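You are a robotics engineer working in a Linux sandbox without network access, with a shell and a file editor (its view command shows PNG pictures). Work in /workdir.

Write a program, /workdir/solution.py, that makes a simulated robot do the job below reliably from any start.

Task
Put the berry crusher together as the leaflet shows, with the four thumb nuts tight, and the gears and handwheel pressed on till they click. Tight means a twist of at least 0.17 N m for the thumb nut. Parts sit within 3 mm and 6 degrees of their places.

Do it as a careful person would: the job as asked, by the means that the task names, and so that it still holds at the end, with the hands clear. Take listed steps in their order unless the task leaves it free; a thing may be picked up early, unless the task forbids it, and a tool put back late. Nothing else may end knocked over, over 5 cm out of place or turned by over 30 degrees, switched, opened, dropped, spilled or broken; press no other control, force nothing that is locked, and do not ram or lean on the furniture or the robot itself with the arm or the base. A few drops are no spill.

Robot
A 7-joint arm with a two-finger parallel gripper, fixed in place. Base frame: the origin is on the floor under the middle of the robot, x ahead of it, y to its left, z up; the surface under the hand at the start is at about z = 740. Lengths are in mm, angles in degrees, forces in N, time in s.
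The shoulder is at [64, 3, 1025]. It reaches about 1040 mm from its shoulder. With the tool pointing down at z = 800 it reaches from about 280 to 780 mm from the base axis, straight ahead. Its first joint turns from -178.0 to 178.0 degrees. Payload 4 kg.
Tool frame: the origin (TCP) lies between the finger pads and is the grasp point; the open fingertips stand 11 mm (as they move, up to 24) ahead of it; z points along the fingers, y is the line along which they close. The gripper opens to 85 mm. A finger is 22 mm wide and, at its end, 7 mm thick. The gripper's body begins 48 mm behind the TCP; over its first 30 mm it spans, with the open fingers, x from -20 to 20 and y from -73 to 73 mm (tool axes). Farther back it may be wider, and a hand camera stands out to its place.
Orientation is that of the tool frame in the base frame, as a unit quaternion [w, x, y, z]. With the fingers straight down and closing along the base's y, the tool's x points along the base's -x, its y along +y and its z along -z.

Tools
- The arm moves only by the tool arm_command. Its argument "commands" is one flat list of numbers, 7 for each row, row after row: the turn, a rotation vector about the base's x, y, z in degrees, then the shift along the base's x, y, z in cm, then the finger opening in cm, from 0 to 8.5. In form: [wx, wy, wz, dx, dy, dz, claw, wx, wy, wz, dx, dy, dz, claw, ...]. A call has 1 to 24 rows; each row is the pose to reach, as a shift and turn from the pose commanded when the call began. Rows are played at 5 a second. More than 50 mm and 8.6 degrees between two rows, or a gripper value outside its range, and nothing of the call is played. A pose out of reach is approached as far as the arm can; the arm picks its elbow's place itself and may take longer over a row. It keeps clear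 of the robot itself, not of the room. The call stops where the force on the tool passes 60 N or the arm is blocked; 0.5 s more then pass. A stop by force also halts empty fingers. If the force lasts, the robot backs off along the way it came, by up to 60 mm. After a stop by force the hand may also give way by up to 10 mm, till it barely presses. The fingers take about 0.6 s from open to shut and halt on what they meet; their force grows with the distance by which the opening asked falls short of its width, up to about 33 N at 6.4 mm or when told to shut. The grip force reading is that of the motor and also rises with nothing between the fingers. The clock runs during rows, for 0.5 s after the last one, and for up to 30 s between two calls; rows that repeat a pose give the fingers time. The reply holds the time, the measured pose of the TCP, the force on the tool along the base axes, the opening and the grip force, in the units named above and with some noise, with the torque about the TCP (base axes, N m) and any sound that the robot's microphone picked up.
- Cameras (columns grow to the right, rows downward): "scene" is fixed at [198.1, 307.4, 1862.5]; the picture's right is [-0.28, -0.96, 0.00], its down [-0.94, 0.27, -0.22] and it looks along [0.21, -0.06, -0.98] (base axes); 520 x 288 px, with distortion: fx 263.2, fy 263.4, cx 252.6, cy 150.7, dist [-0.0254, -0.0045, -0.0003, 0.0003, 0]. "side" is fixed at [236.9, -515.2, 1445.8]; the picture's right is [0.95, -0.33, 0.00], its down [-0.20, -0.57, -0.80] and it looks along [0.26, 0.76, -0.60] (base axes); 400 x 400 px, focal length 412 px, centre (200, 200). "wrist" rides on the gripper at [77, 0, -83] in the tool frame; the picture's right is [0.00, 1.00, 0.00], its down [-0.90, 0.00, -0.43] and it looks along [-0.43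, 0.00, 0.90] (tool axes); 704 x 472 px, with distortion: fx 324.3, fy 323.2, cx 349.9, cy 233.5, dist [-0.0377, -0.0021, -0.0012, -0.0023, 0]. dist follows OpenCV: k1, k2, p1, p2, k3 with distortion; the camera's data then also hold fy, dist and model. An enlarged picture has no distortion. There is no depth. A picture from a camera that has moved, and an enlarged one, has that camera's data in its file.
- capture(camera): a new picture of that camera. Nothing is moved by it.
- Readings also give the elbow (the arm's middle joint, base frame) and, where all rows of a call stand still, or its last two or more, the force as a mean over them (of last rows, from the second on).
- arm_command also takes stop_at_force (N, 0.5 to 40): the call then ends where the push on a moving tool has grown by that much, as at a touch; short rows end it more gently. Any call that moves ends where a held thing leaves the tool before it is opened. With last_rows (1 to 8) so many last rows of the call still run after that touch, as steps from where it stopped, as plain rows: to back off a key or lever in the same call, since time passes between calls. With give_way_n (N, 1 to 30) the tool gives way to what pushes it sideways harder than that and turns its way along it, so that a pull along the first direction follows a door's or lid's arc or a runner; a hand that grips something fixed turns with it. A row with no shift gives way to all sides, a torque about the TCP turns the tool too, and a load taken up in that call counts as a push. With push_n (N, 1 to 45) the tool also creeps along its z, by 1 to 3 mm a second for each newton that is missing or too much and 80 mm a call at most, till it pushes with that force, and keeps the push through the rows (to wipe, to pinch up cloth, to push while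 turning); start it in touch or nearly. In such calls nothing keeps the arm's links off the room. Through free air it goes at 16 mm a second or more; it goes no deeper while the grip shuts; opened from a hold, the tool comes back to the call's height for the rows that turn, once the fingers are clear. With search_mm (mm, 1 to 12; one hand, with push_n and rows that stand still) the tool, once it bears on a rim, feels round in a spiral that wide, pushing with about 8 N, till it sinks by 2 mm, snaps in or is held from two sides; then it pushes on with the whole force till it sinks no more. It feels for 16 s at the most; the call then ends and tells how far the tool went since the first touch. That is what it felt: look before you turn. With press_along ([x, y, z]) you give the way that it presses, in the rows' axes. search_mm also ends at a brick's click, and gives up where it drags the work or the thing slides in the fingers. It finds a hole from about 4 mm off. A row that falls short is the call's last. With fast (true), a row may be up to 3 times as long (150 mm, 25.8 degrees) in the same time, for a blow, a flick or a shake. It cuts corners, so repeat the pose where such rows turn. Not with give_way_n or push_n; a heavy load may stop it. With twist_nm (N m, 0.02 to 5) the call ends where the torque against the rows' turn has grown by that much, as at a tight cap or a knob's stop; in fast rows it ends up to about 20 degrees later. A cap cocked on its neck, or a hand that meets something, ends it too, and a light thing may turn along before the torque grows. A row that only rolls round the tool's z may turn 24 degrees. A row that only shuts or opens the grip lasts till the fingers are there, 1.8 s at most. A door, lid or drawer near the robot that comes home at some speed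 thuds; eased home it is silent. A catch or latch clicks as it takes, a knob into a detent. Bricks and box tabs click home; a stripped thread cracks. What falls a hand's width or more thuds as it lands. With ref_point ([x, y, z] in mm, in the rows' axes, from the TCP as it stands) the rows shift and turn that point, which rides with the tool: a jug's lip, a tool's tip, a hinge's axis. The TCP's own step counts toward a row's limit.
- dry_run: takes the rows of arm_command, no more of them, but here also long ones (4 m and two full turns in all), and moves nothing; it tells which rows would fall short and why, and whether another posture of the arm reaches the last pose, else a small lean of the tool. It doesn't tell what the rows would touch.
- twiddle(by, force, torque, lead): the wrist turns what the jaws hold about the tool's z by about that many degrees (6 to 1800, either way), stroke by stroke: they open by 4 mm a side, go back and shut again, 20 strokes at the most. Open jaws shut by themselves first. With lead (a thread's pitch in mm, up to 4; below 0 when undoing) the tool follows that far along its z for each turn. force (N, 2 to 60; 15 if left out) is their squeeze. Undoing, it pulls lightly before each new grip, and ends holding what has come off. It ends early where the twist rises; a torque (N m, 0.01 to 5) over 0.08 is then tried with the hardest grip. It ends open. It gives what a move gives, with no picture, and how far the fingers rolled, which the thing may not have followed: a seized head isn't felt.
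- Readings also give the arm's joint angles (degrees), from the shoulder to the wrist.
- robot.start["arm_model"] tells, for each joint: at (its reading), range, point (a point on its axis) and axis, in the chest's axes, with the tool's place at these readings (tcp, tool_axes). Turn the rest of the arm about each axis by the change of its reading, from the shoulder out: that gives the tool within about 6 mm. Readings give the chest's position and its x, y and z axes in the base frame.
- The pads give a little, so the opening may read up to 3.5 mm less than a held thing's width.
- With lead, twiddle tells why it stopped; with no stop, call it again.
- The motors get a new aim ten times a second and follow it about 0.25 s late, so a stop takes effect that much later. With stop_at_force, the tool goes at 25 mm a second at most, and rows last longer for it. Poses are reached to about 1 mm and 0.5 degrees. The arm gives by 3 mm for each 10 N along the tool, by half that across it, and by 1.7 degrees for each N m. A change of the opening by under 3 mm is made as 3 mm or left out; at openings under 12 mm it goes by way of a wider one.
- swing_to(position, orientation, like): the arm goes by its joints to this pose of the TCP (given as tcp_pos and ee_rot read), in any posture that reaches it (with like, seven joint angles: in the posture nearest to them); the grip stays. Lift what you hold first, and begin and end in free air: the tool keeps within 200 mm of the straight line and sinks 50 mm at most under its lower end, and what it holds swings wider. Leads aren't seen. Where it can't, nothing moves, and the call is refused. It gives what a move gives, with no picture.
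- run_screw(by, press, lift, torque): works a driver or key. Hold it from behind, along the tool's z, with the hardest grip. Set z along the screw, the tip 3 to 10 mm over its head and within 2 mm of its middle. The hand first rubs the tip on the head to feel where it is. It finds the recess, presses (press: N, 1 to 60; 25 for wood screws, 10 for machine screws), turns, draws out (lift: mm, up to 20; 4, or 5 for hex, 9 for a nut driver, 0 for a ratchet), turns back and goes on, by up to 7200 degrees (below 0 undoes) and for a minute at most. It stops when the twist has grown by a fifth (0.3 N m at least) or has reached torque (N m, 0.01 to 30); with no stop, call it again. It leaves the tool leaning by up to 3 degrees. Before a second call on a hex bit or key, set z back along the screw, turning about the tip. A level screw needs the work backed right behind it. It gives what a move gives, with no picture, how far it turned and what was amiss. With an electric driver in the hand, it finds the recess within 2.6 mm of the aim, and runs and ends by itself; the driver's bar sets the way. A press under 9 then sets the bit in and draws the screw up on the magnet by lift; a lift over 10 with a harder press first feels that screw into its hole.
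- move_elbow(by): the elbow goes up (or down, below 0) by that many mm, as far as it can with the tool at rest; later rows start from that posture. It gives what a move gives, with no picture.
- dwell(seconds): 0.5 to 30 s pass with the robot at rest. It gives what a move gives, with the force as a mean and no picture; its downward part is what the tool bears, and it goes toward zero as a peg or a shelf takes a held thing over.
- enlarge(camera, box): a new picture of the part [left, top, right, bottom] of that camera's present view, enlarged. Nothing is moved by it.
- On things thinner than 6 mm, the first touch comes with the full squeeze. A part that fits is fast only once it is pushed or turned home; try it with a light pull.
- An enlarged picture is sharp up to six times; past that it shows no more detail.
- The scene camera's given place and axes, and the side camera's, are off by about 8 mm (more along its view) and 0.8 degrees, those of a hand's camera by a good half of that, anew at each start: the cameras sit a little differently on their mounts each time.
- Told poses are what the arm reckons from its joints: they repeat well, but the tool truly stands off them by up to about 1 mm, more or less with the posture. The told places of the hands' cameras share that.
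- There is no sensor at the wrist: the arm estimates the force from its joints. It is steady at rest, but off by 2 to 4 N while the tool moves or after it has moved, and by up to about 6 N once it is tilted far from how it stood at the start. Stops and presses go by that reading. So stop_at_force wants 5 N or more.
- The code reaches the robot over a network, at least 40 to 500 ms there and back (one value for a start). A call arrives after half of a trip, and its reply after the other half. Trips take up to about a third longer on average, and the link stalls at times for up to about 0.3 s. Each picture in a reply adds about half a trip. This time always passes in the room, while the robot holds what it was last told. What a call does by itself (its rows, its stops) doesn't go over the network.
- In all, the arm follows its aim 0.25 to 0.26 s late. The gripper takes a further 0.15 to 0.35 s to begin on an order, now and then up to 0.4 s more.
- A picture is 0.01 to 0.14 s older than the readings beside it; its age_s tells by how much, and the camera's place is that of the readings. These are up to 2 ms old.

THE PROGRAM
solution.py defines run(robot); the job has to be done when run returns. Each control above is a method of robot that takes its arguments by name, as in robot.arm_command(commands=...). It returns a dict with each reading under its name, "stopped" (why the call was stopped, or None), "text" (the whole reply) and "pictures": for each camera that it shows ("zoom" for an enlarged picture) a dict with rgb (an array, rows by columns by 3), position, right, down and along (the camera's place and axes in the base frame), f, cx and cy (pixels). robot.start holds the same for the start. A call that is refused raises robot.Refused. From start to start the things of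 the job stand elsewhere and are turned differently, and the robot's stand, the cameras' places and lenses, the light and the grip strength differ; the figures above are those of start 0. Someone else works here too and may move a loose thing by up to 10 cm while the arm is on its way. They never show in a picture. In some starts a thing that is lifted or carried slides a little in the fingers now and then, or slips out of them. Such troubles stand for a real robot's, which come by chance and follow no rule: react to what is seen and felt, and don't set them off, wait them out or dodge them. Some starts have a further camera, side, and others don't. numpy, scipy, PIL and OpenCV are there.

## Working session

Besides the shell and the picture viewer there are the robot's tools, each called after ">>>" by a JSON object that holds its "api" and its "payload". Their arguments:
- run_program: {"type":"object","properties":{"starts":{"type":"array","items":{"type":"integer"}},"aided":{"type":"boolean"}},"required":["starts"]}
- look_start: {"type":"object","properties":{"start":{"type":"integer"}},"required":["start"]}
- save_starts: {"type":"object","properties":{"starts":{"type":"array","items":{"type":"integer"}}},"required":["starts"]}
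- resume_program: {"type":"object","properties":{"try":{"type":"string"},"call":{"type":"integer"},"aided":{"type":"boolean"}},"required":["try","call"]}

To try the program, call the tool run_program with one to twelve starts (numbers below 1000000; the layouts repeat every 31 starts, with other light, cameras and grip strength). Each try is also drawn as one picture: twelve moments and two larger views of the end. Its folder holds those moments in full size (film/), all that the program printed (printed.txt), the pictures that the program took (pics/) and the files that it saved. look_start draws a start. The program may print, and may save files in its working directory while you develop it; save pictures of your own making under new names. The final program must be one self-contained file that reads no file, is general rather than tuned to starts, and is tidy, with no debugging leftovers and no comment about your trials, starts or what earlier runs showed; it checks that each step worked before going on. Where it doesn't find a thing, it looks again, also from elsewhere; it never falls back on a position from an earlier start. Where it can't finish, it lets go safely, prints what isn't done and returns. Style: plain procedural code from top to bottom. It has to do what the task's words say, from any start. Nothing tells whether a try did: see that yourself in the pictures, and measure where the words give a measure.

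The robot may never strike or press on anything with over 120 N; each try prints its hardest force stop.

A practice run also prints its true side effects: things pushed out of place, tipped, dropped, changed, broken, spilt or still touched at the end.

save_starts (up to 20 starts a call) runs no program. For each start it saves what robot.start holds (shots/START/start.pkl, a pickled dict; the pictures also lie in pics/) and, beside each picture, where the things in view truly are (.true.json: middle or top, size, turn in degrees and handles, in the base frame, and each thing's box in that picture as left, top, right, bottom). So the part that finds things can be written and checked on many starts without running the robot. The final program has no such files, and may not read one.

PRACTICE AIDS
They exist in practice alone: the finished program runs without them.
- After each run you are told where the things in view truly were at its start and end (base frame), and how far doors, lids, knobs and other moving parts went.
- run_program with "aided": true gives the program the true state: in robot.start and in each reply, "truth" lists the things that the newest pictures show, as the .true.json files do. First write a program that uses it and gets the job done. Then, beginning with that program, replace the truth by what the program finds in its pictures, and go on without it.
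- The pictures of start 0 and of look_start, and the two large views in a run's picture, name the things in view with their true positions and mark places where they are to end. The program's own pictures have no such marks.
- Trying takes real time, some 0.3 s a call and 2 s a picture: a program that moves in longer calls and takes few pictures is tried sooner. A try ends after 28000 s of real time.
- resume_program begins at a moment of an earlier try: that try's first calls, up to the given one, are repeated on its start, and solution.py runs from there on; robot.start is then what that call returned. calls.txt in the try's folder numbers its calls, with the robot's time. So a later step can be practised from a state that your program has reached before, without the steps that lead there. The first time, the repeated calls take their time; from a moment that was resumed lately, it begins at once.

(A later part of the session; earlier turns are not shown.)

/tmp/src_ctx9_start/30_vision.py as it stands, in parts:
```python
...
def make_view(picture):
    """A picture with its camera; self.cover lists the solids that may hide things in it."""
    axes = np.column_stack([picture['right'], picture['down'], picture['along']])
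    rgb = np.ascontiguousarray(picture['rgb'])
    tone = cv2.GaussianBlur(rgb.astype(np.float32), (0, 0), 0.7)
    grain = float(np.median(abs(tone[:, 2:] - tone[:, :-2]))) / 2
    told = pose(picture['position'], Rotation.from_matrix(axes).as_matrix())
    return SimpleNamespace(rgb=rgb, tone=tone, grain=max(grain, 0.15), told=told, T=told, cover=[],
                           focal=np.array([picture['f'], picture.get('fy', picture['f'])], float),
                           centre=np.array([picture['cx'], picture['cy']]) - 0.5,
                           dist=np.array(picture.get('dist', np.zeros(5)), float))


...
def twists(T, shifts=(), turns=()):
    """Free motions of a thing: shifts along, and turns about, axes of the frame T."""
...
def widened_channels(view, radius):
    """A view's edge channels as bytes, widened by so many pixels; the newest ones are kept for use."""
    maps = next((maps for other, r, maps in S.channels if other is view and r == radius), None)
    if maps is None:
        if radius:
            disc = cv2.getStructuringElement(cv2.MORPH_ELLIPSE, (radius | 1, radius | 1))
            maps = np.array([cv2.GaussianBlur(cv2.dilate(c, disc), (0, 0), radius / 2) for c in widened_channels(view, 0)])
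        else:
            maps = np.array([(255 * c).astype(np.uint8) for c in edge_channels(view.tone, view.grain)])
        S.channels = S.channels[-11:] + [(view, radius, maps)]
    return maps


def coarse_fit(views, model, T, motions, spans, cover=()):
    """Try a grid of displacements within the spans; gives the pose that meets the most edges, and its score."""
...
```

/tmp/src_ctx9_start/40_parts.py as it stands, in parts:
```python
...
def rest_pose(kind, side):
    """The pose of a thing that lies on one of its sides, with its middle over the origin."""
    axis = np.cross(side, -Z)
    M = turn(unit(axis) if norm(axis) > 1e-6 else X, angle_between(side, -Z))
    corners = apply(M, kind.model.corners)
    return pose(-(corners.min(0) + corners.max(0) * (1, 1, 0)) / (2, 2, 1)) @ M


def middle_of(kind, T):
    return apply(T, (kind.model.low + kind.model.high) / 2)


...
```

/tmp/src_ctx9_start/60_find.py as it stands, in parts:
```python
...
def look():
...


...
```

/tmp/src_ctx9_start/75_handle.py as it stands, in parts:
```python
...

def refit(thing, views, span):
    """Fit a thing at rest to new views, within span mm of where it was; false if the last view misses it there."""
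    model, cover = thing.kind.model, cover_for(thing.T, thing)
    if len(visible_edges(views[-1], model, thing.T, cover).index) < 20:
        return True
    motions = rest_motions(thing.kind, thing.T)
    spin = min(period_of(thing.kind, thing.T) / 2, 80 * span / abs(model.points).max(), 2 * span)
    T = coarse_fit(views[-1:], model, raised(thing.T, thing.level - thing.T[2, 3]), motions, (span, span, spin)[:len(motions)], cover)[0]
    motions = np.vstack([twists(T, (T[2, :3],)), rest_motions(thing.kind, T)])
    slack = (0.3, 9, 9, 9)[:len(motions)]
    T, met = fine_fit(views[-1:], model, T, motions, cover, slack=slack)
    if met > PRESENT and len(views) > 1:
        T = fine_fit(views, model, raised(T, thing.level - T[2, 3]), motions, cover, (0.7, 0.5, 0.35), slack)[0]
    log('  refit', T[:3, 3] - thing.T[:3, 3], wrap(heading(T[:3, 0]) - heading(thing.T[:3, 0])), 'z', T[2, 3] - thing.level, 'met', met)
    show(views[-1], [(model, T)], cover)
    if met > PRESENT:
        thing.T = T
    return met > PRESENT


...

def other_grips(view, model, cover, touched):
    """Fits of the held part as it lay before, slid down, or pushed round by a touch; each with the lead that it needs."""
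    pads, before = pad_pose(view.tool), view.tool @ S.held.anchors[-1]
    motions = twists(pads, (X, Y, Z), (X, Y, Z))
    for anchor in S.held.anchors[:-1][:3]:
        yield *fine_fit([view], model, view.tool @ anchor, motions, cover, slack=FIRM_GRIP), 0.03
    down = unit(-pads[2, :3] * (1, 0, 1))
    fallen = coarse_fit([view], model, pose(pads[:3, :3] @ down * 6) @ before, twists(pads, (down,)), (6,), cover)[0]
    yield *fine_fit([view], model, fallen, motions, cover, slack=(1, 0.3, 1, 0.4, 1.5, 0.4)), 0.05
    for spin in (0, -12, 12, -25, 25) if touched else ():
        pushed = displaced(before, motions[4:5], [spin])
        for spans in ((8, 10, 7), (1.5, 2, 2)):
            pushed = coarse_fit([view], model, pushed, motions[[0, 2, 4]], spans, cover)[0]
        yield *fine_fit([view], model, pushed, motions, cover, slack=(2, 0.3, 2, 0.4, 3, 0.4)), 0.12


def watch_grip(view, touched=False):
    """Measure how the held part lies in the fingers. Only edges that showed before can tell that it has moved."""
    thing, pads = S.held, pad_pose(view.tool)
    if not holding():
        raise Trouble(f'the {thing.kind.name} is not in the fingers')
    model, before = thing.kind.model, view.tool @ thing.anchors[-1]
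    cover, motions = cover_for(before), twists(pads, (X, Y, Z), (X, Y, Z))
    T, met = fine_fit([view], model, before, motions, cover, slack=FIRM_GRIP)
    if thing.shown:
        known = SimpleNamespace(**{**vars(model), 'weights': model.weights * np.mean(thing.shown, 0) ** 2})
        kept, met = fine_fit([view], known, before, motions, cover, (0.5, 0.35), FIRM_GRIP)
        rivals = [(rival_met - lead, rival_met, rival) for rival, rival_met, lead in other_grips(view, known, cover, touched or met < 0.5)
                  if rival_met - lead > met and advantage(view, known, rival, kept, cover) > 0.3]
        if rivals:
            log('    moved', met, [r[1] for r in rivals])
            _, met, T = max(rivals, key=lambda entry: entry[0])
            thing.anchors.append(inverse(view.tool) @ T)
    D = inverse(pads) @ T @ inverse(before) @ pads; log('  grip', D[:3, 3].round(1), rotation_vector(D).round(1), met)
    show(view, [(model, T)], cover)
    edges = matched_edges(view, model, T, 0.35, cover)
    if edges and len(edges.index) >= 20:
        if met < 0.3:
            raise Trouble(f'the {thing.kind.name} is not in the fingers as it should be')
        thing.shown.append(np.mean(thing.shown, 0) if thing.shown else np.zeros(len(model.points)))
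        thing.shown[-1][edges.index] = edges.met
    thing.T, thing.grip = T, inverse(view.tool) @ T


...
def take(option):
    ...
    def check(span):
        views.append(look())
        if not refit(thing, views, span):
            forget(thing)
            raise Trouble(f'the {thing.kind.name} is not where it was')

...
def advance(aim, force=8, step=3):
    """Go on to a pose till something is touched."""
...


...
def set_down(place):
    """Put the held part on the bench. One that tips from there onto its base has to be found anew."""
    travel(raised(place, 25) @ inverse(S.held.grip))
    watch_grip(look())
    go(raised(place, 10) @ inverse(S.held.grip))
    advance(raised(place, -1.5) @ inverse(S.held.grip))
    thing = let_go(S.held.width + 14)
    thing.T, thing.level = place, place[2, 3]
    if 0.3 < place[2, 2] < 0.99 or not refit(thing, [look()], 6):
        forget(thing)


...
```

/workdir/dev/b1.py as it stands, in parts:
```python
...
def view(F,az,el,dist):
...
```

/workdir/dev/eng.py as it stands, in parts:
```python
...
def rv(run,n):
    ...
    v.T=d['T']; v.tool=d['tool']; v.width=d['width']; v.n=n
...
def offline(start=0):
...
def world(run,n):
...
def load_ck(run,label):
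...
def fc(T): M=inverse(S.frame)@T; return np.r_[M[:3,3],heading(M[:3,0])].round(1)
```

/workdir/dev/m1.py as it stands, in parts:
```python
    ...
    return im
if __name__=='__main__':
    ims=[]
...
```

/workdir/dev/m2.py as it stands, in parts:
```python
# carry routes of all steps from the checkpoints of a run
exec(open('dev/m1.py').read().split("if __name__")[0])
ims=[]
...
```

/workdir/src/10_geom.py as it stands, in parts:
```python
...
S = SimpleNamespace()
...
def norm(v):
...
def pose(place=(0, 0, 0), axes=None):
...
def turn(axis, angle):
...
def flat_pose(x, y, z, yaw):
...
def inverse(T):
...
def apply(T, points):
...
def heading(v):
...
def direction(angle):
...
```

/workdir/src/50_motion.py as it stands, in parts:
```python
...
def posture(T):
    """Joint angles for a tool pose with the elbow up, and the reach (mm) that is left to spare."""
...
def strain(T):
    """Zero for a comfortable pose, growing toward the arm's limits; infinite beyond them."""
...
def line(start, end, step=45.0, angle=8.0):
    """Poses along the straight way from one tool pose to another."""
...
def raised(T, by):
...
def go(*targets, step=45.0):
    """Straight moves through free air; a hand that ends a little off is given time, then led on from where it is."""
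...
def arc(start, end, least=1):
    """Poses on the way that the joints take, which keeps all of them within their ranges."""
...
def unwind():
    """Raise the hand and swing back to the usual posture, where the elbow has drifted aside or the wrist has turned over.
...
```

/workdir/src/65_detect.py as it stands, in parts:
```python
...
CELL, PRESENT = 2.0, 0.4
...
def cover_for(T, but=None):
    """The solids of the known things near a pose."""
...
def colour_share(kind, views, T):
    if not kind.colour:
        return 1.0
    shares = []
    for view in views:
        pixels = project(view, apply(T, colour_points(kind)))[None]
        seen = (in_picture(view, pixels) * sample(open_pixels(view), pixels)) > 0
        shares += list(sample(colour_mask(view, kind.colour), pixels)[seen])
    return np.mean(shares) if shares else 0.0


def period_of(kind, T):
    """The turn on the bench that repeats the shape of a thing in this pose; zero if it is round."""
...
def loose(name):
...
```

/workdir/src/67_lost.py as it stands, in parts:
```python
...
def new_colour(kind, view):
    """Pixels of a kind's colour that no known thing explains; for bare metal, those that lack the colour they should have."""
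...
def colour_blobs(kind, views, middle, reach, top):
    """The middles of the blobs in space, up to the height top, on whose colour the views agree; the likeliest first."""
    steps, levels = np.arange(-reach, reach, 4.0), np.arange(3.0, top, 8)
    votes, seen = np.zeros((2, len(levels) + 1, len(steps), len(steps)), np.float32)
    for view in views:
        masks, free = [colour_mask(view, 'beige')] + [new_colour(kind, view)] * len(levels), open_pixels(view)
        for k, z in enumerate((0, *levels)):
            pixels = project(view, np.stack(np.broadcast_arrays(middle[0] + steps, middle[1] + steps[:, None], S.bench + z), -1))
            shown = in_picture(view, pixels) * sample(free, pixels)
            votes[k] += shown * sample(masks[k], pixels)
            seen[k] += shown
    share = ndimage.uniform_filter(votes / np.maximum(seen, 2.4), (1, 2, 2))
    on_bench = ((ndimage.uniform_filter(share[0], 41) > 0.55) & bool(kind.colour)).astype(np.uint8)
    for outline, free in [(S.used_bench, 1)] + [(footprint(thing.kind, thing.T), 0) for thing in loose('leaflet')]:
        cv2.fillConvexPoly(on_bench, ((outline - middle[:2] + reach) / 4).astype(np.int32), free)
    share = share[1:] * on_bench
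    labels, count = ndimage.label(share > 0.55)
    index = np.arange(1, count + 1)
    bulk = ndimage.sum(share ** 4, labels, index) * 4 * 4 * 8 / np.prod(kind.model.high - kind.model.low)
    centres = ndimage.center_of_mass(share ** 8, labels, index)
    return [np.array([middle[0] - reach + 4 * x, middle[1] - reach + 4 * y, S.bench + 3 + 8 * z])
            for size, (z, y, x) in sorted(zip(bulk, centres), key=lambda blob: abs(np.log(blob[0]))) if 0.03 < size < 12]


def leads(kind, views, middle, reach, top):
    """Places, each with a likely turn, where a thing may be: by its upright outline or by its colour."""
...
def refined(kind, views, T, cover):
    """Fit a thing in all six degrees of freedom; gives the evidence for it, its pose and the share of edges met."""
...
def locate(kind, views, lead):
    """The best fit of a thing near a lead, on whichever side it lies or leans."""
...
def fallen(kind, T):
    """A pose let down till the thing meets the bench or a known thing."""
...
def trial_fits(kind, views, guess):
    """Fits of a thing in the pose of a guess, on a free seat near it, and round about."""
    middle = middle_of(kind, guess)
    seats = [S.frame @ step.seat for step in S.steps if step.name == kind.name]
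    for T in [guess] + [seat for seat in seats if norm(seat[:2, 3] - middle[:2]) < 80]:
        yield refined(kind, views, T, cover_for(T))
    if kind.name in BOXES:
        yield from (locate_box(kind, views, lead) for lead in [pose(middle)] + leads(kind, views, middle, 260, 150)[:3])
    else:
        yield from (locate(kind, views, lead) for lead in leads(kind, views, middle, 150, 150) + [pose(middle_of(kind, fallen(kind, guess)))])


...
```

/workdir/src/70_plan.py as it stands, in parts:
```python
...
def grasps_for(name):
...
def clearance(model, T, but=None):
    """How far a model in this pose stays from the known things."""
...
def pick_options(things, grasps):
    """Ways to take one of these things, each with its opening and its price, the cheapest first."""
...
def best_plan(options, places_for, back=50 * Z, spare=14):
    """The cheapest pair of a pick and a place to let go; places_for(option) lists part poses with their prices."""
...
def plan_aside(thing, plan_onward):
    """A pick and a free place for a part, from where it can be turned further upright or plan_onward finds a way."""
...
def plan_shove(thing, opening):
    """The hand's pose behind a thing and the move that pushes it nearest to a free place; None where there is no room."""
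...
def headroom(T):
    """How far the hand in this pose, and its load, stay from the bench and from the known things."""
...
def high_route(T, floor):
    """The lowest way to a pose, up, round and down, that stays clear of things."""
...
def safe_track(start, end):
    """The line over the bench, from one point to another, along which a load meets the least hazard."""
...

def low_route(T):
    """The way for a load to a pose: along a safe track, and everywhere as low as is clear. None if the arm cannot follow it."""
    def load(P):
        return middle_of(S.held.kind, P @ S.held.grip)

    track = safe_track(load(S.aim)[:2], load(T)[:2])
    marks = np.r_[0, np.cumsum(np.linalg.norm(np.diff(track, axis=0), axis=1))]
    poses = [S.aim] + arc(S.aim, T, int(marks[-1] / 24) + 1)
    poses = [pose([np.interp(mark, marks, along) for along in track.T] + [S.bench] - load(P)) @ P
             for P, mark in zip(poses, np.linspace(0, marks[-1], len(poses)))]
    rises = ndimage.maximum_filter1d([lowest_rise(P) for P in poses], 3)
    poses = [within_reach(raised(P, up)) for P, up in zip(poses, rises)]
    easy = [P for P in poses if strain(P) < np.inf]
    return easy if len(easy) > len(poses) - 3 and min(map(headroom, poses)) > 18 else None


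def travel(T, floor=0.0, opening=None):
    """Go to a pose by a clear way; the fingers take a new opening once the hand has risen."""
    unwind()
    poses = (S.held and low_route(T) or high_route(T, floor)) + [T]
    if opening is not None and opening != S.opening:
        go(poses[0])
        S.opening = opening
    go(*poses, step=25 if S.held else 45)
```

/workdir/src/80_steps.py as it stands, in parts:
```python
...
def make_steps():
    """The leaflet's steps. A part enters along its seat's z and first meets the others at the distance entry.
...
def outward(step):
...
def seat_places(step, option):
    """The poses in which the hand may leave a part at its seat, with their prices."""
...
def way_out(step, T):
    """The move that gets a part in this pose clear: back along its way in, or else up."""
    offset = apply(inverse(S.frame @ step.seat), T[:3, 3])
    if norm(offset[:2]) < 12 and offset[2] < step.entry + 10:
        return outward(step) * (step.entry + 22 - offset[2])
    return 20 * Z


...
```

View /tmp/a.png

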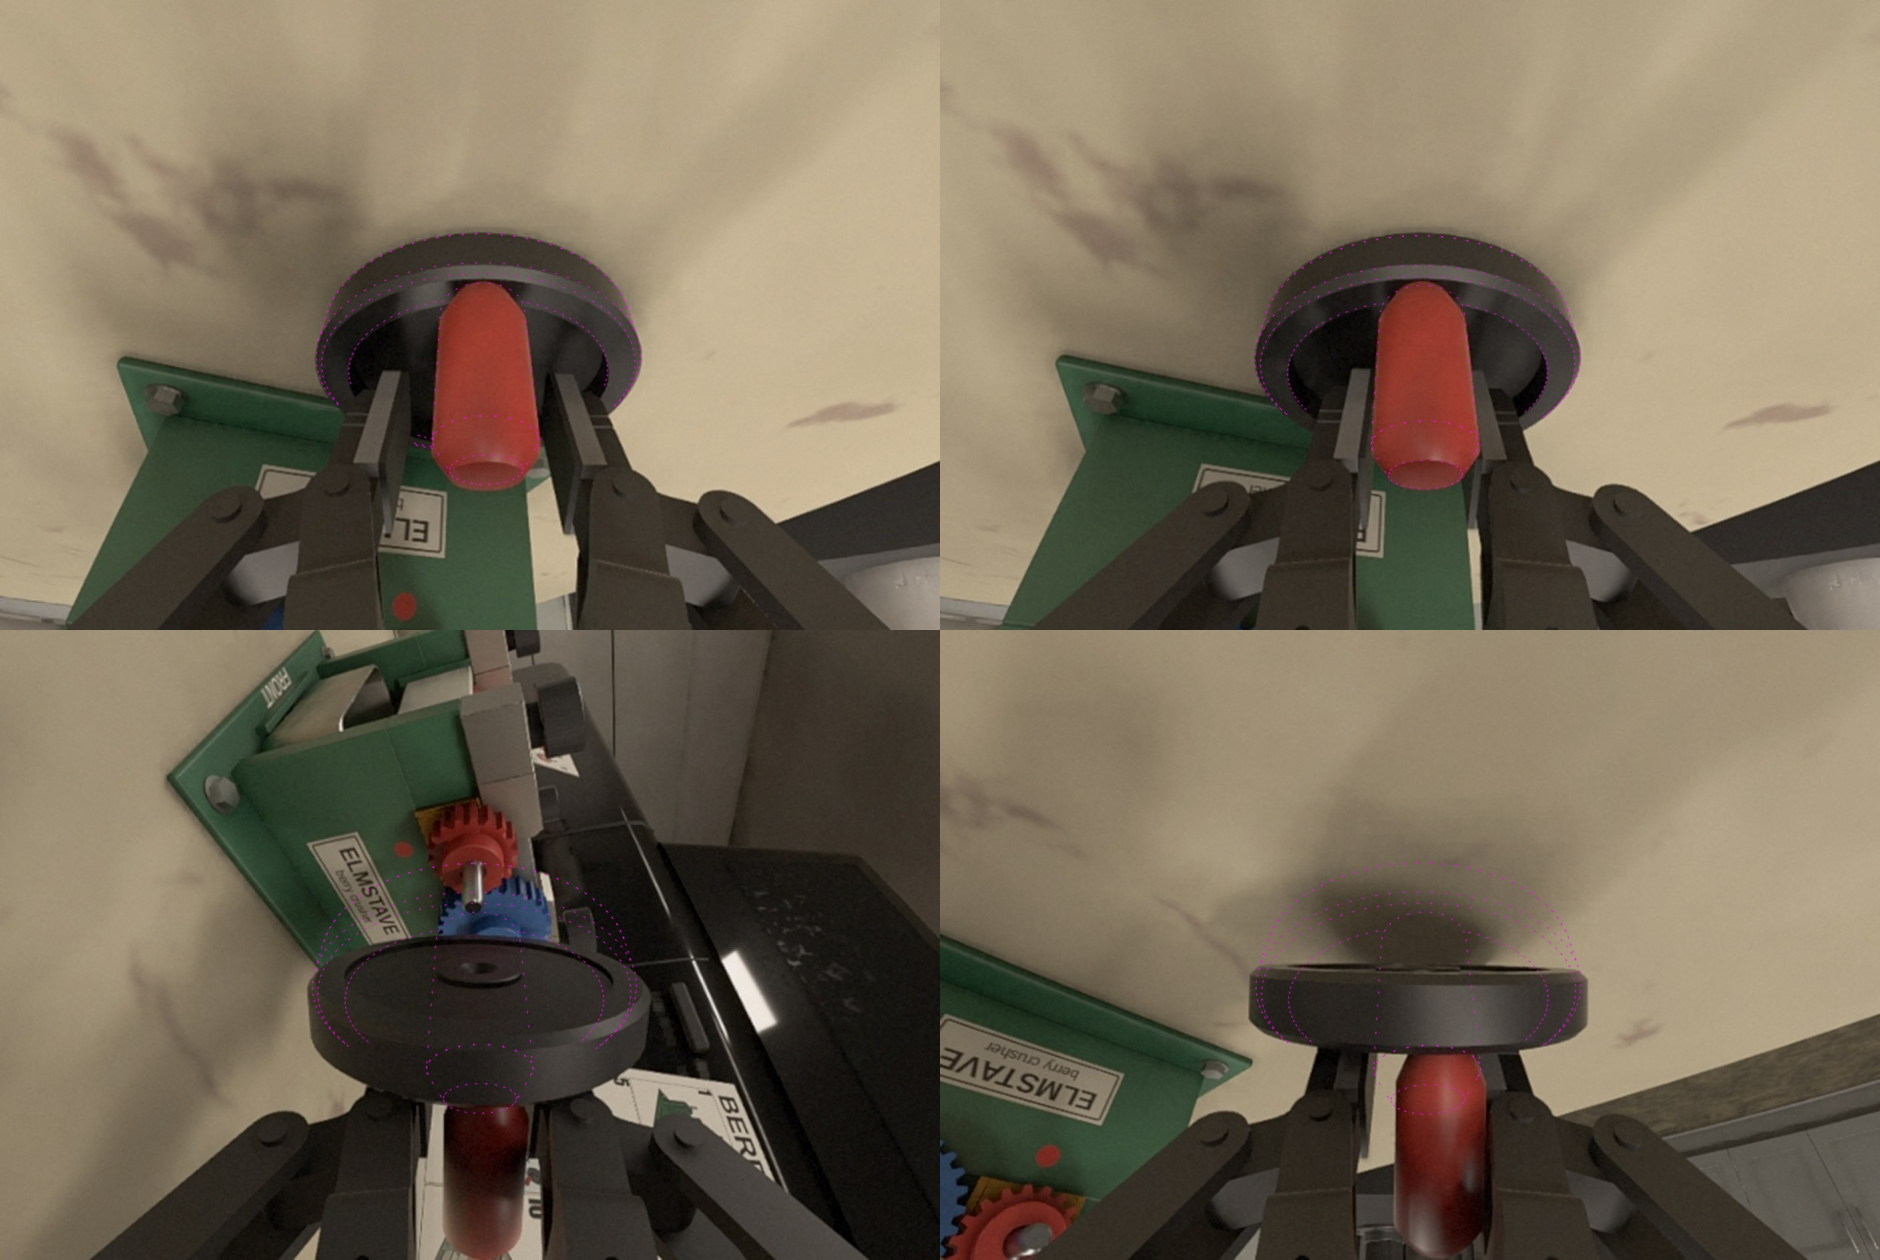

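```bash
cd /workdir && grep -n "## DROP wheel" -A140 runs/024_start94/log.txt | grep -E "DROP|grip|TROUBLE|closed|moved|refit|FOUND|PLAN|ASIDE|SHOVE" | cut -c1-150 | head -44; cat /tmp/r1.txt | cut -c1-170
```

```text
780:## DROP wheel natural [131.84, -36.43, 153.13] 16 30
781-TROUBLE injected 70.1 [161.94, -33.81, 167.48] [-12.0, 62.0, -26.0, 56.0, -21.0, 90.0, -12.0]
786-FOUND wheel [140.79, -37.35, 29.94] [0.05, -0.03, 1.0] 0.77
787-PLAN wheel -22 39.4 0.88 [-0.0, -0.0, -1.0] [[-0.93, 0.26, -0.26], [135.19, -23.38, 91.38]]
789-  refit [0.06, -0.22, -0.33] -0.31 z -0.33 met 0.83
791-  refit [0.07, 0.09, 0.09] -0.02 z -0.25 met 0.9
793-  refit [-0.07, -0.09, 0.01] -0.05 z -0.24 met 0.78
794-  closed 23.0 off [-0.53, -0.51, -0.52]
796-  grip [-0.0, -0.3, 0.2] [-0.1, -0.2, -0.2] 0.79
798-TROUBLE row 1 steps farther than a row can; nothing moved 0.0 [144.03, -29.74, 206.48] [-9.0, 60.0, -56.0, 52.0, 20.0, 95.0, 106.0]
803-FOUND wheel [128.28, -26.71, 9.8] [0.45, 0.16, -0.88] 0.75
804-ASIDE wheel 90 33.8 3.27 [-0.75, 0.0, -0.66] [[-0.6, 0.6, -0.53], [223.67, -103.52, 90.54]]
806-  refit [3.64, 4.38, -0.03] 0.51 z -0.03 met 0.34
807-TROUBLE the wheel is not where it was 34.6 [145.2, -124.27, 80.38] [-22.0, 42.0, -16.0, 130.0, -105.0, 33.0, -22.0]
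811-FOUND wheel [128.2, -26.78, 9.8] [0.45, 0.16, -0.88] 0.75
812-ASIDE wheel 90 33.8 3.27 [-0.75, 0.0, -0.66] [[-0.6, 0.6, -0.53], [223.67, -103.52, 90.54]]
814-  refit [2.66, 3.07, -0.06] -0.1 z -0.06 met 0.42
816-  refit [-2.73, -2.29, 0.1] 1.24 z 0.03 met 0.36
817-TROUBLE the wheel is not where it was 33.6 [137.8, -92.21, 54.88] [-12.0, 46.0, -8.0, 128.0, -114.0, 39.0, -18.0]
821-FOUND wheel [128.18, -26.65, 9.79] [0.45, 0.16, -0.88] 0.75
822-ASIDE wheel 90 33.8 3.27 [-0.75, 0.0, -0.66] [[-0.6, 0.6, -0.53], [223.67, -103.52, 90.54]]
824-  refit [3.49, 3.56, -0.03] 1.52 z -0.03 met 0.37
825-TROUBLE the wheel is not where it was 33.9 [144.7, -123.22, 80.98] [-8.0, 40.0, 3.0, 131.0, -104.0, 46.0, -26.0]
829-FOUND wheel [128.04, -27.09, 9.53] [0.46, 0.16, -0.87] 0.73
830-ASIDE wheel 90 33.8 3.27 [-0.75, 0.0, -0.66] [[-0.6, 0.6, -0.53], [223.67, -103.52, 90.54]]
832-  refit [3.17, 3.37, 0.01] 0.52 z 0.01 met 0.38
833-TROUBLE the wheel is not where it was 34.6 [144.98, -123.5, 81.28] [-6.0, 40.0, 6.0, 130.0, -104.0, 46.0, -27.0]
837-FOUND wheel [128.17, -26.92, 9.71] [0.45, 0.16, -0.88] 0.74
838-ASIDE wheel 90 33.8 3.27 [-0.75, 0.0, -0.66] [[-0.6, 0.6, -0.53], [223.67, -103.52, 90.54]]
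840-  refit [-0.14, 0.99, 0.07] 0.37 z 0.07 met 0.48
842-  refit [0.05, -0.14, -0.07] 1.15 z 0.0 met 0.41
844-  refit [0.91, 1.12, -0.0] -6.38 z -0.0 met 0.28
845-TROUBLE the wheel is not where it was 34.6 [134.73, -73.14, 33.18] [2.0, 49.0, 7.0, 125.0, -112.0, 48.0, -25.0]
850-FOUND wheel [126.74, -21.49, 10.58] [0.43, -0.22, -0.88] 0.75
851-SHOVE wheel None
852-TROUBLE the wheel cannot be reached 85.1 [139.33, -74.6, 270.98] [30.0, 23.0, 24.0, 86.0, -20.0, 67.0, -82.0]
858-FOUND wheel [127.55, -14.58, 9.05] [0.47, -0.09, -0.88] 0.76
859-SHOVE wheel None
860-TROUBLE the wheel cannot be reached 85.1 [138.53, -70.57, 271.78] [30.0, 24.0, 24.0, 86.0, -20.0, 67.0, -82.0]
864-FOUND wheel [127.44, -14.72, 9.11] [0.47, -0.09, -0.88] 0.77
865-SHOVE wheel None
866-TROUBLE the wheel cannot be reached 85.1 [139.2, -63.35, 272.08] [32.0, 25.0, 27.0, 84.0, -22.0, 68.0, -81.0]
870-FOUND wheel [127.42, -14.7, 9.06] [0.47, -0.09, -0.88] 0.78
871-SHOVE wheel None
```

```bash
cd /workdir && python3 - <<'EOF'
def sub(f,a,b):
    s=open(f).read(); assert s.count(a)==1,(f,a,s.count(a)); open(f,'w').write(s.replace(a,b))
sub('src/70_plan.py','''def low_route(T):
    """The way for a load to a pose: along a safe track, and everywhere as low as is clear. None if the arm cannot follow it."""
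    def load(P):
        return middle_of(S.held.kind, P @ S.held.grip)

    track = safe_track(load(S.aim)[:2], load(T)[:2])
    marks = np.r_[0, np.cumsum(np.linalg.norm(np.diff(track, axis=0), axis=1))]
    poses = [S.aim] + arc(S.aim, T, int(marks[-1] / 24) + 1)
''','''def into_the_open():
    """The nearest pose beside the present one from which the hand and its load can go straight up."""
    tight = min(4, headroom(S.aim) - 1)
    for distance, bearing in [(0, 0), *product(range(10, 91, 10), range(0, 360, 30))]:
        P = pose(distance * direction(bearing)) @ S.aim
        if strain(P) < np.inf and all(headroom(Q) > tight for Q in line(S.aim, P, 6) + line(P, raised(P, 140), 8)):
            return P
    return S.aim


def low_route(T):
    """The way for a load to a pose: along a safe track, and everywhere as low as is clear. None if the arm cannot follow it."""
    def load(P):
        return middle_of(S.held.kind, P @ S.held.grip)

    track = safe_track(load(S.aim)[:2], load(T)[:2])
    marks = np.r_[0, np.cumsum(np.linalg.norm(np.diff(track, axis=0), axis=1))]
    poses = [S.aim] + arc(S.aim, T, int(marks[-1] / 24) + 1)
''')
sub('src/70_plan.py','''    unwind()
    poses = (S.held''','''    start = into_the_open()
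    if norm(start - S.aim) > 1:
        go(start, step=10)
    unwind()
    poses = (S.held''')
sub('src/80_steps.py','    return 20 * Z\n','    return 8 * Z\n')
sub('src/75_handle.py','''def refit(thing, views, span):
    """Fit a thing at rest to new views, within span mm of where it was; false if the last view misses it there."""''','''def refit(thing, views, span, enough=PRESENT):
    """Fit a thing at rest to new views, within span mm of where it was; gives the share of its edges that the last one meets."""''')
sub('src/75_handle.py','''< 20:
        return True
    motions = rest''','''< 20:
        return 1.0
    motions = rest''')
sub('src/75_handle.py','''    if met > PRESENT and len(views) > 1:''','''    if met > enough and len(views) > 1:''')
sub('src/75_handle.py','''    if met > PRESENT:
        thing.T = T
    return met > PRESENT
''','''    if met > enough:
        thing.T = T
    return met
''')
sub('src/75_handle.py','''        if not refit(thing, views, span):
''','''        sure, least = (0.5, 0.22) if thing.stray else (PRESENT, PRESENT)
        if refit(thing, views, span, sure) < least:
''')
sub('src/75_handle.py','''    travel(raised(place, 25) @ inverse(S.held.grip))
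    watch_grip(look())
    go(raised(place, 10) @ inverse(S.held.grip))
    advance(raised(place, -1.5) @ inverse(S.held.grip))
''','''    travel(raised(place, 20) @ inverse(S.held.grip))
    with suppress(Trouble):
        watch_grip(look())
        go(raised(place, 10) @ inverse(S.held.grip))
    advance(raised(place, -1.5) @ inverse(S.held.grip))
''')
sub('src/75_handle.py','''or not refit(thing, [look()], 6):''','''or refit(thing, [look()], 6) < PRESENT:''')
sub('src/75_handle.py','''    for spin in (0, -12, 12, -25, 25) if touched else ():
''','''    for spin in spins:
''')
sub('src/75_handle.py','''def other_grips(view, model, cover, touched):
    """Fits of the held part as it lay before, slid down, or pushed round by a touch; each with the lead that it needs."""''','''def other_grips(view, model, cover, spins):
    """Fits of the held part as it lay before, slid down, or pushed round by about these spins; each with the lead that it needs."""''')
sub('src/75_handle.py','''        rivals = [(rival_met - lead, rival_met, rival) for rival, rival_met, lead in other_grips(view, known, cover, touched or met < 0.5)
''','''        spins = (0, -12, 12, -25, 25) * bool(touched or met < 0.5) + (-38, 38, -51, 51) * bool(met < 0.3)
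        rivals = [(rival_met - lead, rival_met, rival) for rival, rival_met, lead in other_grips(view, known, cover, spins)
''')
EOF
cat > dev/m4.py <<'EOF'
# Monte Carlo of drops along the low routes: is there a plan for the part where it lands?
exec(open('dev/m1.py').read().split("if __name__")[0])
import collections
rng=np.random.default_rng(int(sys.argv[1])); steps=make_steps(); tally=collections.Counter(); bad=[]
def log(*a): pass
def decide(step,th):
    grasps=grasps_for(step.name)
    onward=lambda things: best_plan(pick_options(things, grasps), lambda option: seat_places(step, option), outward(step) * (step.entry + 32), 5)
    if onward([th]): return 'plan'
    if plan_aside(th,onward): return 'aside'
    return 'shove' if plan_shove(th,min(norm(th.kind.model.high - th.kind.model.low) / 4, 30)) else 'NONE'
for run in sys.argv[2:]:
  for k,step in enumerate(steps):
    try: load_ck(run,f's{k}')
    except IndexError: break
    S.shunned=[]
    plan=best_plan(pick_options(loose(step.name), grasps_for(step.name)), lambda option: seat_places(step, option), outward(step) * (step.entry + 32), 5)
    if not plan: continue
    o,place=plan; th=o.thing; kind=th.kind
    S.held=th; th.grip=inverse(o.G); th.width=S.width=o.width; S.aim=raised(th.T@o.G,8); S.joints=posture(S.aim)[0]
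    T=pose(outward(step)*(step.entry+32))@pose((S.frame@step.seat)[:3,3],place[:3,:3])@o.G
    poses=[S.aim]
    for P in (low_route(T) or high_route(T,0))+[T]: poses+=line(poses[-1],P,25)
    S.held=None; S.width=85
    n=min(len(poses)-1,int(rng.uniform(3,20))); L=poses[n]@th.grip; h=apply(L,kind.model.corners)[:,2].min()-S.bench; mid=middle_of(kind,L)
    side=np.array(kind.sides[0] if rng.uniform()>(0.25 if h<45 else 0.7) else kind.sides[rng.integers(len(kind.sides))],float)
    if kind.name=='guard': side=Y
    for attempt in range(200):
        sd=6+h/5+attempt/4; xy=mid[:2]+rng.normal(0,sd,2); yaw=heading(L[:3,0])+rng.normal(0,10+h/3) if side[2]==-1 else rng.uniform(0,360)
        C=flat_pose(*xy,S.bench,yaw)@rest_pose(kind,side)
        ok=[up for up in (0,5,6.3) if clearance(kind.model,raised(C,up+0.1),th)>-0.05]
        if ok: th.T=raised(C,ok[0]); break
    else: print(run,step.name,'no place'); continue
    t=time.time(); r=decide(step,th); tally[r]+=1
    print(run[-7:],step.name,'row',n,'/',len(poses),'h',round(h),'side',side.round(1),'at',apply(inverse(S.frame),middle_of(kind,th.T)).round(),'clear',round(clearance(kind.model,raised(th.T,0.5),th)),r,round(time.time()-t),flush=True)
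    if r in('NONE','shove'): bad.append((run,k,S.things.index(th) if False else [i for i,x in enumerate(S.things) if x is th][0],th.T,r)); pickle.dump(bad,open(f'/tmp/bad{sys.argv[1]}.pkl','wb'))
print(tally)
EOF
timeout 560 python3 dev/m4.py 1 022_start0 022_start33 022_start34 022_start36 022_start37 > /tmp/o1.txt; grep -v " plan " /tmp/o1.txt | cut -c1-140; grep -c " plan " /tmp/o1.txt; awk '{for(i=1;i<=NF;i++) if($i=="h") print ($(i+1)>60)}' /tmp/o1.txt | sort | uniq -c
```

```text
_start0 bearing row 15 / 23 h 131 side [0. 0. 1.] at [-108.  -40.   18.] clear 0 aside 3
_start0 bearing row 5 / 42 h 59 side [0. 1. 0.] at [-168.  -96.   18.] clear 30 aside 2
_start0 guard row 17 / 45 h 92 side [0. 1. 0.] at [-232.   46.    3.] clear 30 aside 2
_start0 guard row 16 / 37 h 44 side [0. 1. 0.] at [-135. -178.    3.] clear 1 aside 3
start33 bearing row 19 / 25 h 131 side [-0. -0. -1.] at [126. -22.  13.] clear 13 aside 10
start33 guard row 16 / 44 h 20 side [0. 1. 0.] at [-213.   16.    3.] clear 30 aside 2
start33 guard row 5 / 38 h 36 side [0. 1. 0.] at [-253.  -74.    3.] clear 3 aside 2
start33 nut row 14 / 44 h 39 side [0. 1. 0.] at [  89. -168.   13.] clear 30 aside 1
start34 pan row 19 / 33 h 154 side [1. 0. 0.] at [-127.  -29.   58.] clear 0 aside 3
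start34 bearing row 16 / 17 h 129 side [0. 1. 0.] at [-21.  45.  24.] clear 1 NONE 9
start34 bearing row 9 / 20 h 67 side [0. 0. 1.] at [-147.  -11.   13.] clear 20 aside 3
start34 bearing row 12 / 27 h 59 side [1. 0. 0.] at [138. -50.  10.] clear 4 aside 5
start34 guard row 15 / 35 h 20 side [0. 1. 0.] at [-195.  123.    3.] clear 30 aside 2
start34 guard row 16 / 29 h 44 side [0. 1. 0.] at [ -29. -171.    3.] clear 1 aside 9
start34 bar row 3 / 33 h 37 side [1. 0. 0.] at [ -50. -172.   10.] clear 15 aside 4
start34 nut row 6 / 23 h 47 side [0. 1. 0.] at [ 78. 128.  13.] clear 30 aside 6
start34 nut row 15 / 23 h 111 side [0. 0. 1.] at [ 145. -115.    9.] clear 30 aside 43
start36 bearing row 16 / 23 h 119 side [0. 0. 1.] at [-164.  -23.   13.] clear 30 aside 5
start36 guard row 18 / 37 h 36 side [0. 1. 0.] at [-137.  165.    3.] clear 7 aside 4
start36 guard row 6 / 34 h 36 side [0. 1. 0.] at [-182. -146.    3.] clear 3 aside 3
start36 bar row 19 / 24 h 156 side [-0. -0. -1.] at [106.  26.  16.] clear 0 shove 25
start37 bearing row 18 / 29 h 67 side [0. 0. 1.] at [-142.  -41.   13.] clear 25 aside 8
start37 bearing row 8 / 29 h 35 side [-0. -0. -1.] at [-185.  -45.   13.] clear 9 aside 3
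start37 bearing row 5 / 43 h 73 side [0. 0. 1.] at [-186.  119.   13.] clear 30 aside 12
start37 guard row 19 / 37 h 32 side [0. 1. 0.] at [-174.   37.    3.] clear 9 aside 6
start37 guard row 3 / 38 h 36 side [0. 1. 0.] at [-278. -235.    3.] clear 5 aside 2
start37 nut row 8 / 20 h 71 side [ 0.   0.8 -0.7] at [-148. -157.   13.] clear 30 aside 4
start37 nut row 12 / 36 h 47 side [0. 1. 0.] at [ 119. -139.   13.] clear 18 aside 1
62
     59 0
     31 1
```

```bash
cat /tmp/r1.txt | cut -c1-140
```

```text
== 024_start75 bar 67.86, -0.86, 152.1 | old not found at once
      False 86 s
== 024_start72 bearing -67.95, 21.14, 128.89 | old FOUND bearing [-221.06, 11.99, 10.4] [-1.0, 0.0, 0.0] 0.79
      FOUND bearing [-221.06   11.99   10.4 ] [-1.  0.  0.] 0.788223028168607 ev 90.44535288151906
      True 8 s
== 024_start72 blue roller 174.34, -9.92, 130.51 | old FOUND blue roller [209.1, -17.14, 19.1] [0.0, 0.0, 1.0] 0.68
      FOUND blue roller [209.09 -17.14  19.1 ] [0. 0. 1.] 0.6891080063581051 ev 52.62548170935114
      True 7 s
== 024_start72 nut 181.03, -117.59, 41.7 | old FOUND nut [204.67, -88.76, 9.4] [0.0, 0.0, -1.0] 0.83
      FOUND nut [204.67 -88.76   9.4 ] [ 0.  0. -1.] 0.8282327317459836 ev 121.94998007984043
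      True 6 s
== 024_start72 nut -7.63, -42.51, 138.73 | old FOUND nut [-621.26, 49.56, 16.98] [-0.01, -0.81, 0.58] 0.67
      False 26 s
== 024_start73 pan 6.58, 11.02, 159.49 | old FOUND pan [15.73, 17.24, 117.52] [-0.01, 0.0, 1.0] 0.82
      FOUND pan [ 15.72  17.23 116.02] [-0.01  0.    1.  ] 0.8225307523200485 ev 101.1076975374874
      True 12 s
== 024_start73 pan -0.12, -0.08, 128.63 | old FOUND pan [0.88, 0.36, 27.28] [0.0, -0.01, 1.0] 0.81
      FOUND pan [ 0.88  0.34 25.78] [ 0.   -0.01  1.  ] 0.8115377790330414 ev 85.26565593760967
      True 1 s
== 024_start73 wheel 172.67, -32.44, 85.11 | old FOUND wheel [176.13, -35.76, 26.5] [0.0, 0.0, 1.0] 0.83
      FOUND wheel [176.13 -35.74  26.5 ] [0. 0. 1.] 0.8301707253337726 ev 355.67736827112924
      True 23 s
== 024_start73 wheel 125.66, -34.63, 164.35 | old FOUND wheel [249.71, -59.88, 9.1] [0.48, 0.05, -0.88] 0.76
      FOUND wheel [250.78 -59.79   9.12] [ 0.48 -0.01 -0.88] 0.7567132479859676 ev 198.06928294543195
      True 20 s
== 024_start73 hopper 0.14, -0.24, 172.0 | old FOUND hopper [2.48, 0.92, 156.98] [-0.01, 0.01, 1.0] 0.75
      FOUND hopper [  2.48   0.92 156.98] [-0.01  0.01  1.  ] 0.7535912244385088 ev 74.89877558882216
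      True 1 s
== 024_start93 pan -86.16, 190.36, 83.27 | old FOUND pan [-95.98, 200.11, 18.25] [0.0, 0.0, 1.0] 0.77
      FOUND pan [-95.98 200.09  19.75] [0. 0. 1.] 0.7684664418167596 ev 79.72593377787344
      True 16 s
== 024_start93 bearing -152.79, 8.7, 64.9 | old FOUND bearing [-163.58, 14.93, 13.0] [0.0, 0.0, 1.0] 0.88
      FOUND bearing [-163.58   14.93   13.  ] [0. 0. 1.] 0.8807748196338094 ev 211.68783621142666
      True 10 s
== 024_start93 bearing -33.43, -22.19, 163.71 | old FOUND bearing [-256.03, 90.08, 13.0] [0.0, 0.0, 1.0] 0.9
      False 11 s
== 024_start93 bearing 57.03, 20.05, 161.12 | old FOUND bearing [13.08, -44.09, 22.82] [0.0, 0.01, 1.0] 0.85
      FOUND bearing [ 13.08 -44.09  22.81] [0.   0.01 1.  ] 0.8467000955818244 ev 174.17498649426756
      True 12 s
== 024_start94 pan -27.87, 53.69, 159.32 | old FOUND pan [-26.9, 92.49, 79.14] [-0.16, 0.87, 0.46] 0.78
      FOUND pan [-27.95  91.86  78.53] [-0.16  0.87  0.46] 0.7747750182001023 ev 69.65501809557828
      True 27 s
== 024_start94 pan -127.4, 72.92, 202.73 | old FOUND pan [-29.9, 139.81, 25.21] [0.05, 0.03, 1.0] 0.83
      FOUND pan [-29.92 139.71  23.67] [0.05 0.03 1.  ] 0.8266457264244116 ev 96.3933638640349
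      True 17 s
== 024_start94 red roller 107.92, -34.23, 175.24 | old FOUND red roller [180.85, -1.7, 19.1] [0.0, 0.0, 1.0] 0.71
      FOUND red roller [180.85  -1.71  19.1 ] [0. 0. 1.] 0.7027374985802558 ev 55.374897709718695
      True 8 s
== 024_start94 nut -67.92, 56.96, 164.49 | old FOUND nut [-307.78, -51.63, 12.55] [0.0, -1.0, -0.0] 0.83
      False 22 s
== 024_start94 wheel 131.84, -36.43, 153.13 | old FOUND wheel [140.79, -37.35, 29.94] [0.05, -0.03, 1.0] 0.77
      FOUND wheel [140.79 -37.36  29.95] [ 0.05 -0.03  1.  ] 0.7653776249327248 ev 240.92106191866753
      True 24 s
== 024_start94 hopper -275.55, 83.17, 32.59 | old FOUND hopper [-280.33, 74.2, 51.63] [-0.01, -0.91, 0.41] 0.81
      FOUND hopper [-280.33   74.2    51.63] [-0.01 -0.91  0.41] 0.8118282572291687 ev 120.46364650638026
      True 11 s
```

```bash
cd /workdir && cat > /tmp/x.py <<'EOF'
exec(open('dev/eng.py').read())
offline(0); ims=[]
run,n,name,xyz='024_start75',120,'bar',(68,-1,152)
load_ck(run,'s0'); world(run,n); S.held=None; kind=S.kinds[name]; S.steps=make_steps()
views=[rv(run,k) for k in range(n,n+3)]
print([apply(inverse(S.frame),b).round() for b in colour_blobs(kind,views,apply(S.frame,xyz),150,150)])
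model=kind.model
for l in ((11,-24,105),(12,46,131)):
  lead=pose(apply(S.frame,l)); cover=cover_for(lead); motions=twists(pose(lead[:3,3]),(X,Y,Z),(X,Y,Z))
  for side in kind.sides:
    M=rest_pose(kind,side); M[:3,3]-=middle_of(kind,M)
    g=[coarse_fit(views,model,lead@turn(Z,yaw)@M,motions[[0,1,2,5]],(9,9,16,4.8),cover) for yaw in np.arange(0,period_of(kind,M),9.5)]
    g.sort(key=lambda f:-f[1]); print(l,side,[(fc(T).round().tolist(),round(s,2)) for T,s in g[:4]])
    for T,s in g[:2]:
        T2,s2=coarse_fit(views,model,T,twists(T,(X,Y,Z)),(14,50,14),cover); print('    ',fc(T2).round(),round(s2,2),refined(kind,views,T2,cover)[::2])
EOF
python3 /tmp/x.py
```

```text
[array([71.,  2., 55.]), array([ 11., -25., 104.]), array([ 12.,  46., 131.]), array([-60.,  57.,  25.]), array([ 35., 108.,  37.]), array([-59.,  29.,  23.])]
(11, -24, 105) [-0. -0. -1.] [([8.0, -18.0, 94.0, 93.0], np.float64(0.3)), ([11.0, -11.0, 86.0, 86.0], np.float64(0.28)), ([3.0, -26.0, 94.0, 73.0], np.float64(0.27)), ([16.0, -29.0, 110.0, -177.0], np.float64(0.27))]
     [  1. -32.  80.  93.] 0.43 (np.float64(0.47593293690069527), np.float64(0.3932078669303172))
     [ 5. -1. 74. 86.] 0.47 (np.float64(1.3010650382681574), np.float64(0.49951457665446025))
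(11, -24, 105) [1. 0. 0.] [([7.0, -4.0, 101.0, -88.0], np.float64(0.39)), ([11.0, -30.0, 101.0, 96.0], np.float64(0.38)), ([14.0, -3.0, 105.0, -91.0], np.float64(0.35)), ([6.0, -34.0, 89.0, 88.0], np.float64(0.35))]
     [  7.   2.  87. -88.] 0.54 (np.float64(3.455296326948701), np.float64(0.5394779004650734))
     [ 11. -30. 101.  96.] 0.51 (np.float64(1.7675330872225228), np.float64(0.4278614052841145))
(11, -24, 105) [0. 0. 1.] [([8.0, -18.0, 116.0, 93.0], np.float64(0.34)), ([6.0, -19.0, 100.0, 84.0], np.float64(0.32)), ([5.0, -24.0, 120.0, 70.0], np.float64(0.3)), ([6.0, -22.0, 100.0, 104.0], np.float64(0.3))]
     [  7.  -8. 102.  93.] 0.51 (np.float64(6.644074632719331), np.float64(0.6069337872961584))
     [  5. -33.  96.  84.] 0.5 (np.float64(4.375340557801324), np.float64(0.5246834071093396))
(12, 46, 131) [-0. -0. -1.] [([17.0, 38.0, 112.0, 90.0], np.float64(0.24)), ([4.0, 44.0, 116.0, 99.0], np.float64(0.24)), ([23.0, 48.0, 136.0, 180.0], np.float64(0.24)), ([20.0, 41.0, 116.0, 84.0], np.float64(0.23))]
     [ 24.  24. 110.  90.] 0.43 (np.float64(-0.033559042450561086), np.float64(0.34187803992764026))
     [-47.  45. 106.  99.] 0.41 (np.float64(-0.008956814411070331), np.float64(0.3442391337607382))
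(12, 46, 131) [1. 0. 0.] [([7.0, 27.0, 139.0, 88.0], np.float64(0.29)), ([7.0, 27.0, 139.0, 88.0], np.float64(0.29)), ([8.0, 49.0, 139.0, -92.0], np.float64(0.28)), ([8.0, 49.0, 139.0, -91.0], np.float64(0.28))]
     [ 21.  14. 125.  88.] 0.46 (np.float64(0.04242136873045679), np.float64(0.3600050621733257))
     [ 21.  14. 125.  88.] 0.46 (np.float64(0.03467385365434997), np.float64(0.35904541525622363))
(12, 46, 131) [0. 0. 1.] [([7.0, 38.0, 138.0, 90.0], np.float64(0.26)), ([7.0, 38.0, 154.0, 87.0], np.float64(0.26)), ([7.0, 38.0, 134.0, 106.0], np.float64(0.26)), ([7.0, 38.0, 134.0, 107.0], np.float64(0.25))]
     [  7.  24. 124.  90.] 0.47 (np.float64(0.8526928177358838), np.float64(0.40371062089822524))
     [ 21.  29. 140.  87.] 0.45 (np.float64(-0.07499032766354059), np.float64(0.33589331259086486))
```

```bash
cd /workdir && python3 - <<'EOF'
def sub(f,a,b):
    s=open(f).read(); assert s.count(a)==1,(f,a,s.count(a)); open(f,'w').write(s.replace(a,b))
sub('src/30_vision.py','''told=told, T=told, cover=[],''','''told=told, T=told, cover=[], heed=255,''')
sub('src/30_vision.py','''maps = np.array([(255 * c).astype(np.uint8)''','''maps = np.array([(view.heed * c).astype(np.uint8)''')
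sub('src/30_vision.py','''    """A picture with its camera; self.cover lists the solids that may hide things in it."""''','''    """A picture with its camera, the solids that cover things in it, and how much its edges are heeded in a rough search."""''')
sub('src/67_lost.py','''        yield from (locate(kind, views, lead) for lead in leads(kind, views, middle, 150, 150) + [pose(middle_of(kind, fallen(kind, guess)))])''','''        narrowed = [SimpleNamespace(**{**vars(view), 'heed': 50 + 205 * cv2.dilate(new_colour(kind, view), np.ones((9, 9)))}) for view in views]
        for lead in leads(kind, views, middle, 150, 150) + [pose(middle_of(kind, fallen(kind, guess)))]:
            yield locate(kind, narrowed, lead)''')
EOF
python3 dev/l7.py 024_start75:bar -v | cut -c1-200
```

```text
== 024_start75 bar 67.86, -0.86, 152.1 | old not found at once
         locate bar [71.  2. 56.] [(3, 0.51, [0.1, 0.0, 1.0]), (2, 0.49, [-0.0, 0.0, -1.0]), (2, 0.45, [0.9, 0.0, 0.4]), (1, 0.44, [0.0, -0.0, 1.0])]
         locate bar [ 11. -24. 105.] [(6, 0.5, [-1.0, 0.2, -0.1]), (5, 0.56, [-1.0, 0.1, -0.3]), (3, 0.49, [-0.0, -0.0, -1.0]), (3, 0.52, [-0.3, -0.0, -1.0])]
         locate bar [ 12.  46. 131.] [(1, 0.4, [-1.0, 0.1, 0.2]), (1, 0.4, [0.9, 0.2, -0.3]), (1, 0.4, [-0.2, 0.1, -1.0]), (0, 0.37, [1.0, 0.0, -0.0])]
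         locate bar [ 69. 104.  11.] [(11, 0.63, [-0.0, 0.1, 1.0]), (7, 0.6, [-0.0, 0.2, -1.0]), (0, 0.3, [0.9, 0.4, 0.1]), (-1, 0.26, [-0.9, 0.3, -0.0])]
         locate bar [127.  72.  11.] [(-3, 0.24, [-1.0, -0.0, -0.0]), (-3, 0.22, [0.9, -0.0, -0.4]), (-3, 0.22, [0.9, -0.0, -0.4]), (-4, 0.22, [0.0, 0.0, -1.0])]
         locate bar [ 68.  -1. 145.] [(0, 0.34, [-1.0, 0.0, 0.0]), (0, 0.32, [-1.0, 0.0, 0.1]), (-1, 0.32, [0.1, 0.0, 1.0]), (-1, 0.31, [0.1, -0.1, -1.0])]
      False 83 s
```

```bash
cd /workdir && sed -n '/^def colour_blobs/,/^def leads/p' src/67_lost.py && python3 - <<'EOF'
def sub(f,a,b):
    s=open(f).read(); assert s.count(a)==1,(f,a,s.count(a)); open(f,'w').write(s.replace(a,b))
sub('src/67_lost.py','''    labels, count = ndimage.label(share > 0.55)
''','''    bridge = 1 + int((kind.model.high - kind.model.low).max() / 24)
    labels, count = ndimage.label(ndimage.maximum_filter(share > 0.55, (1, bridge, bridge)))
    labels *= share > 0.55
''')
EOF
python3 dev/l7.py 024_start75:bar -v | cut -c1-200
```

```text
def colour_blobs(kind, views, middle, reach, top):
    """The middles of the blobs in space, up to the height top, on whose colour the views agree; the likeliest first."""
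    steps, levels = np.arange(-reach, reach, 4.0), np.arange(3.0, top, 8)
    votes, seen = np.zeros((2, len(levels) + 1, len(steps), len(steps)), np.float32)
    for view in views:
        masks, free = [colour_mask(view, 'beige')] + [new_colour(kind, view)] * len(levels), open_pixels(view)
        for k, z in enumerate((0, *levels)):
            pixels = project(view, np.stack(np.broadcast_arrays(middle[0] + steps, middle[1] + steps[:, None], S.bench + z), -1))
            shown = in_picture(view, pixels) * sample(free, pixels)
            votes[k] += shown * sample(masks[k], pixels)
            seen[k] += shown
    share = ndimage.uniform_filter(votes / np.maximum(seen, 2.4), (1, 2, 2))
    on_bench = ((ndimage.uniform_filter(share[0], 41) > 0.55) & bool(kind.colour)).astype(np.uint8)
    for outline, free in [(S.used_bench, 1)] + [(footprint(thing.kind, thing.T), 0) for thing in loose('leaflet')]:
        cv2.fillConvexPoly(on_bench, ((outline - middle[:2] + reach) / 4).astype(np.int32), free)
    share = share[1:] * on_bench
    labels, count = ndimage.label(share > 0.55)
    index = np.arange(1, count + 1)
    bulk = ndimage.sum(share ** 4, labels, index) * 4 * 4 * 8 / np.prod(kind.model.high - kind.model.low)
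    centres = ndimage.center_of_mass(share ** 8, labels, index)
    return [np.array([middle[0] - reach + 4 * x, middle[1] - reach + 4 * y, S.bench + 3 + 8 * z])
            for size, (z, y, x) in sorted(zip(bulk, centres), key=lambda blob: abs(np.log(blob[0]))) if 0.03 < size < 12]


def leads(kind, views, middle, reach, top):
== 024_start75 bar 67.86, -0.86, 152.1 | old not found at once
         locate bar [38. -3. 80.] [(9, 0.62, [0.2, 0.0, -1.0]), (9, 0.62, [0.2, 0.0, -1.0]), (8, 0.7, [-1.0, -0.0, -0.1]), (6, 0.58, [-1.0, 0.0, -0.2])]
         locate bar [ 69. 104.  11.] [(11, 0.63, [-0.0, 0.1, 1.0]), (7, 0.6, [-0.0, 0.2, -1.0]), (0, 0.3, [0.9, 0.4, 0.1]), (-1, 0.26, [-0.9, 0.3, -0.0])]
         locate bar [127.  72.  11.] [(-3, 0.24, [-1.0, -0.0, -0.0]), (-3, 0.22, [0.9, -0.0, -0.4]), (-3, 0.22, [0.9, -0.0, -0.4]), (-4, 0.22, [0.0, 0.0, -1.0])]
         locate bar [ 68.  -1. 145.] [(0, 0.34, [-1.0, 0.0, 0.0]), (0, 0.32, [-1.0, 0.0, 0.1]), (-1, 0.32, [0.1, 0.0, 1.0]), (-1, 0.31, [0.1, -0.1, -1.0])]
      False 54 s
```

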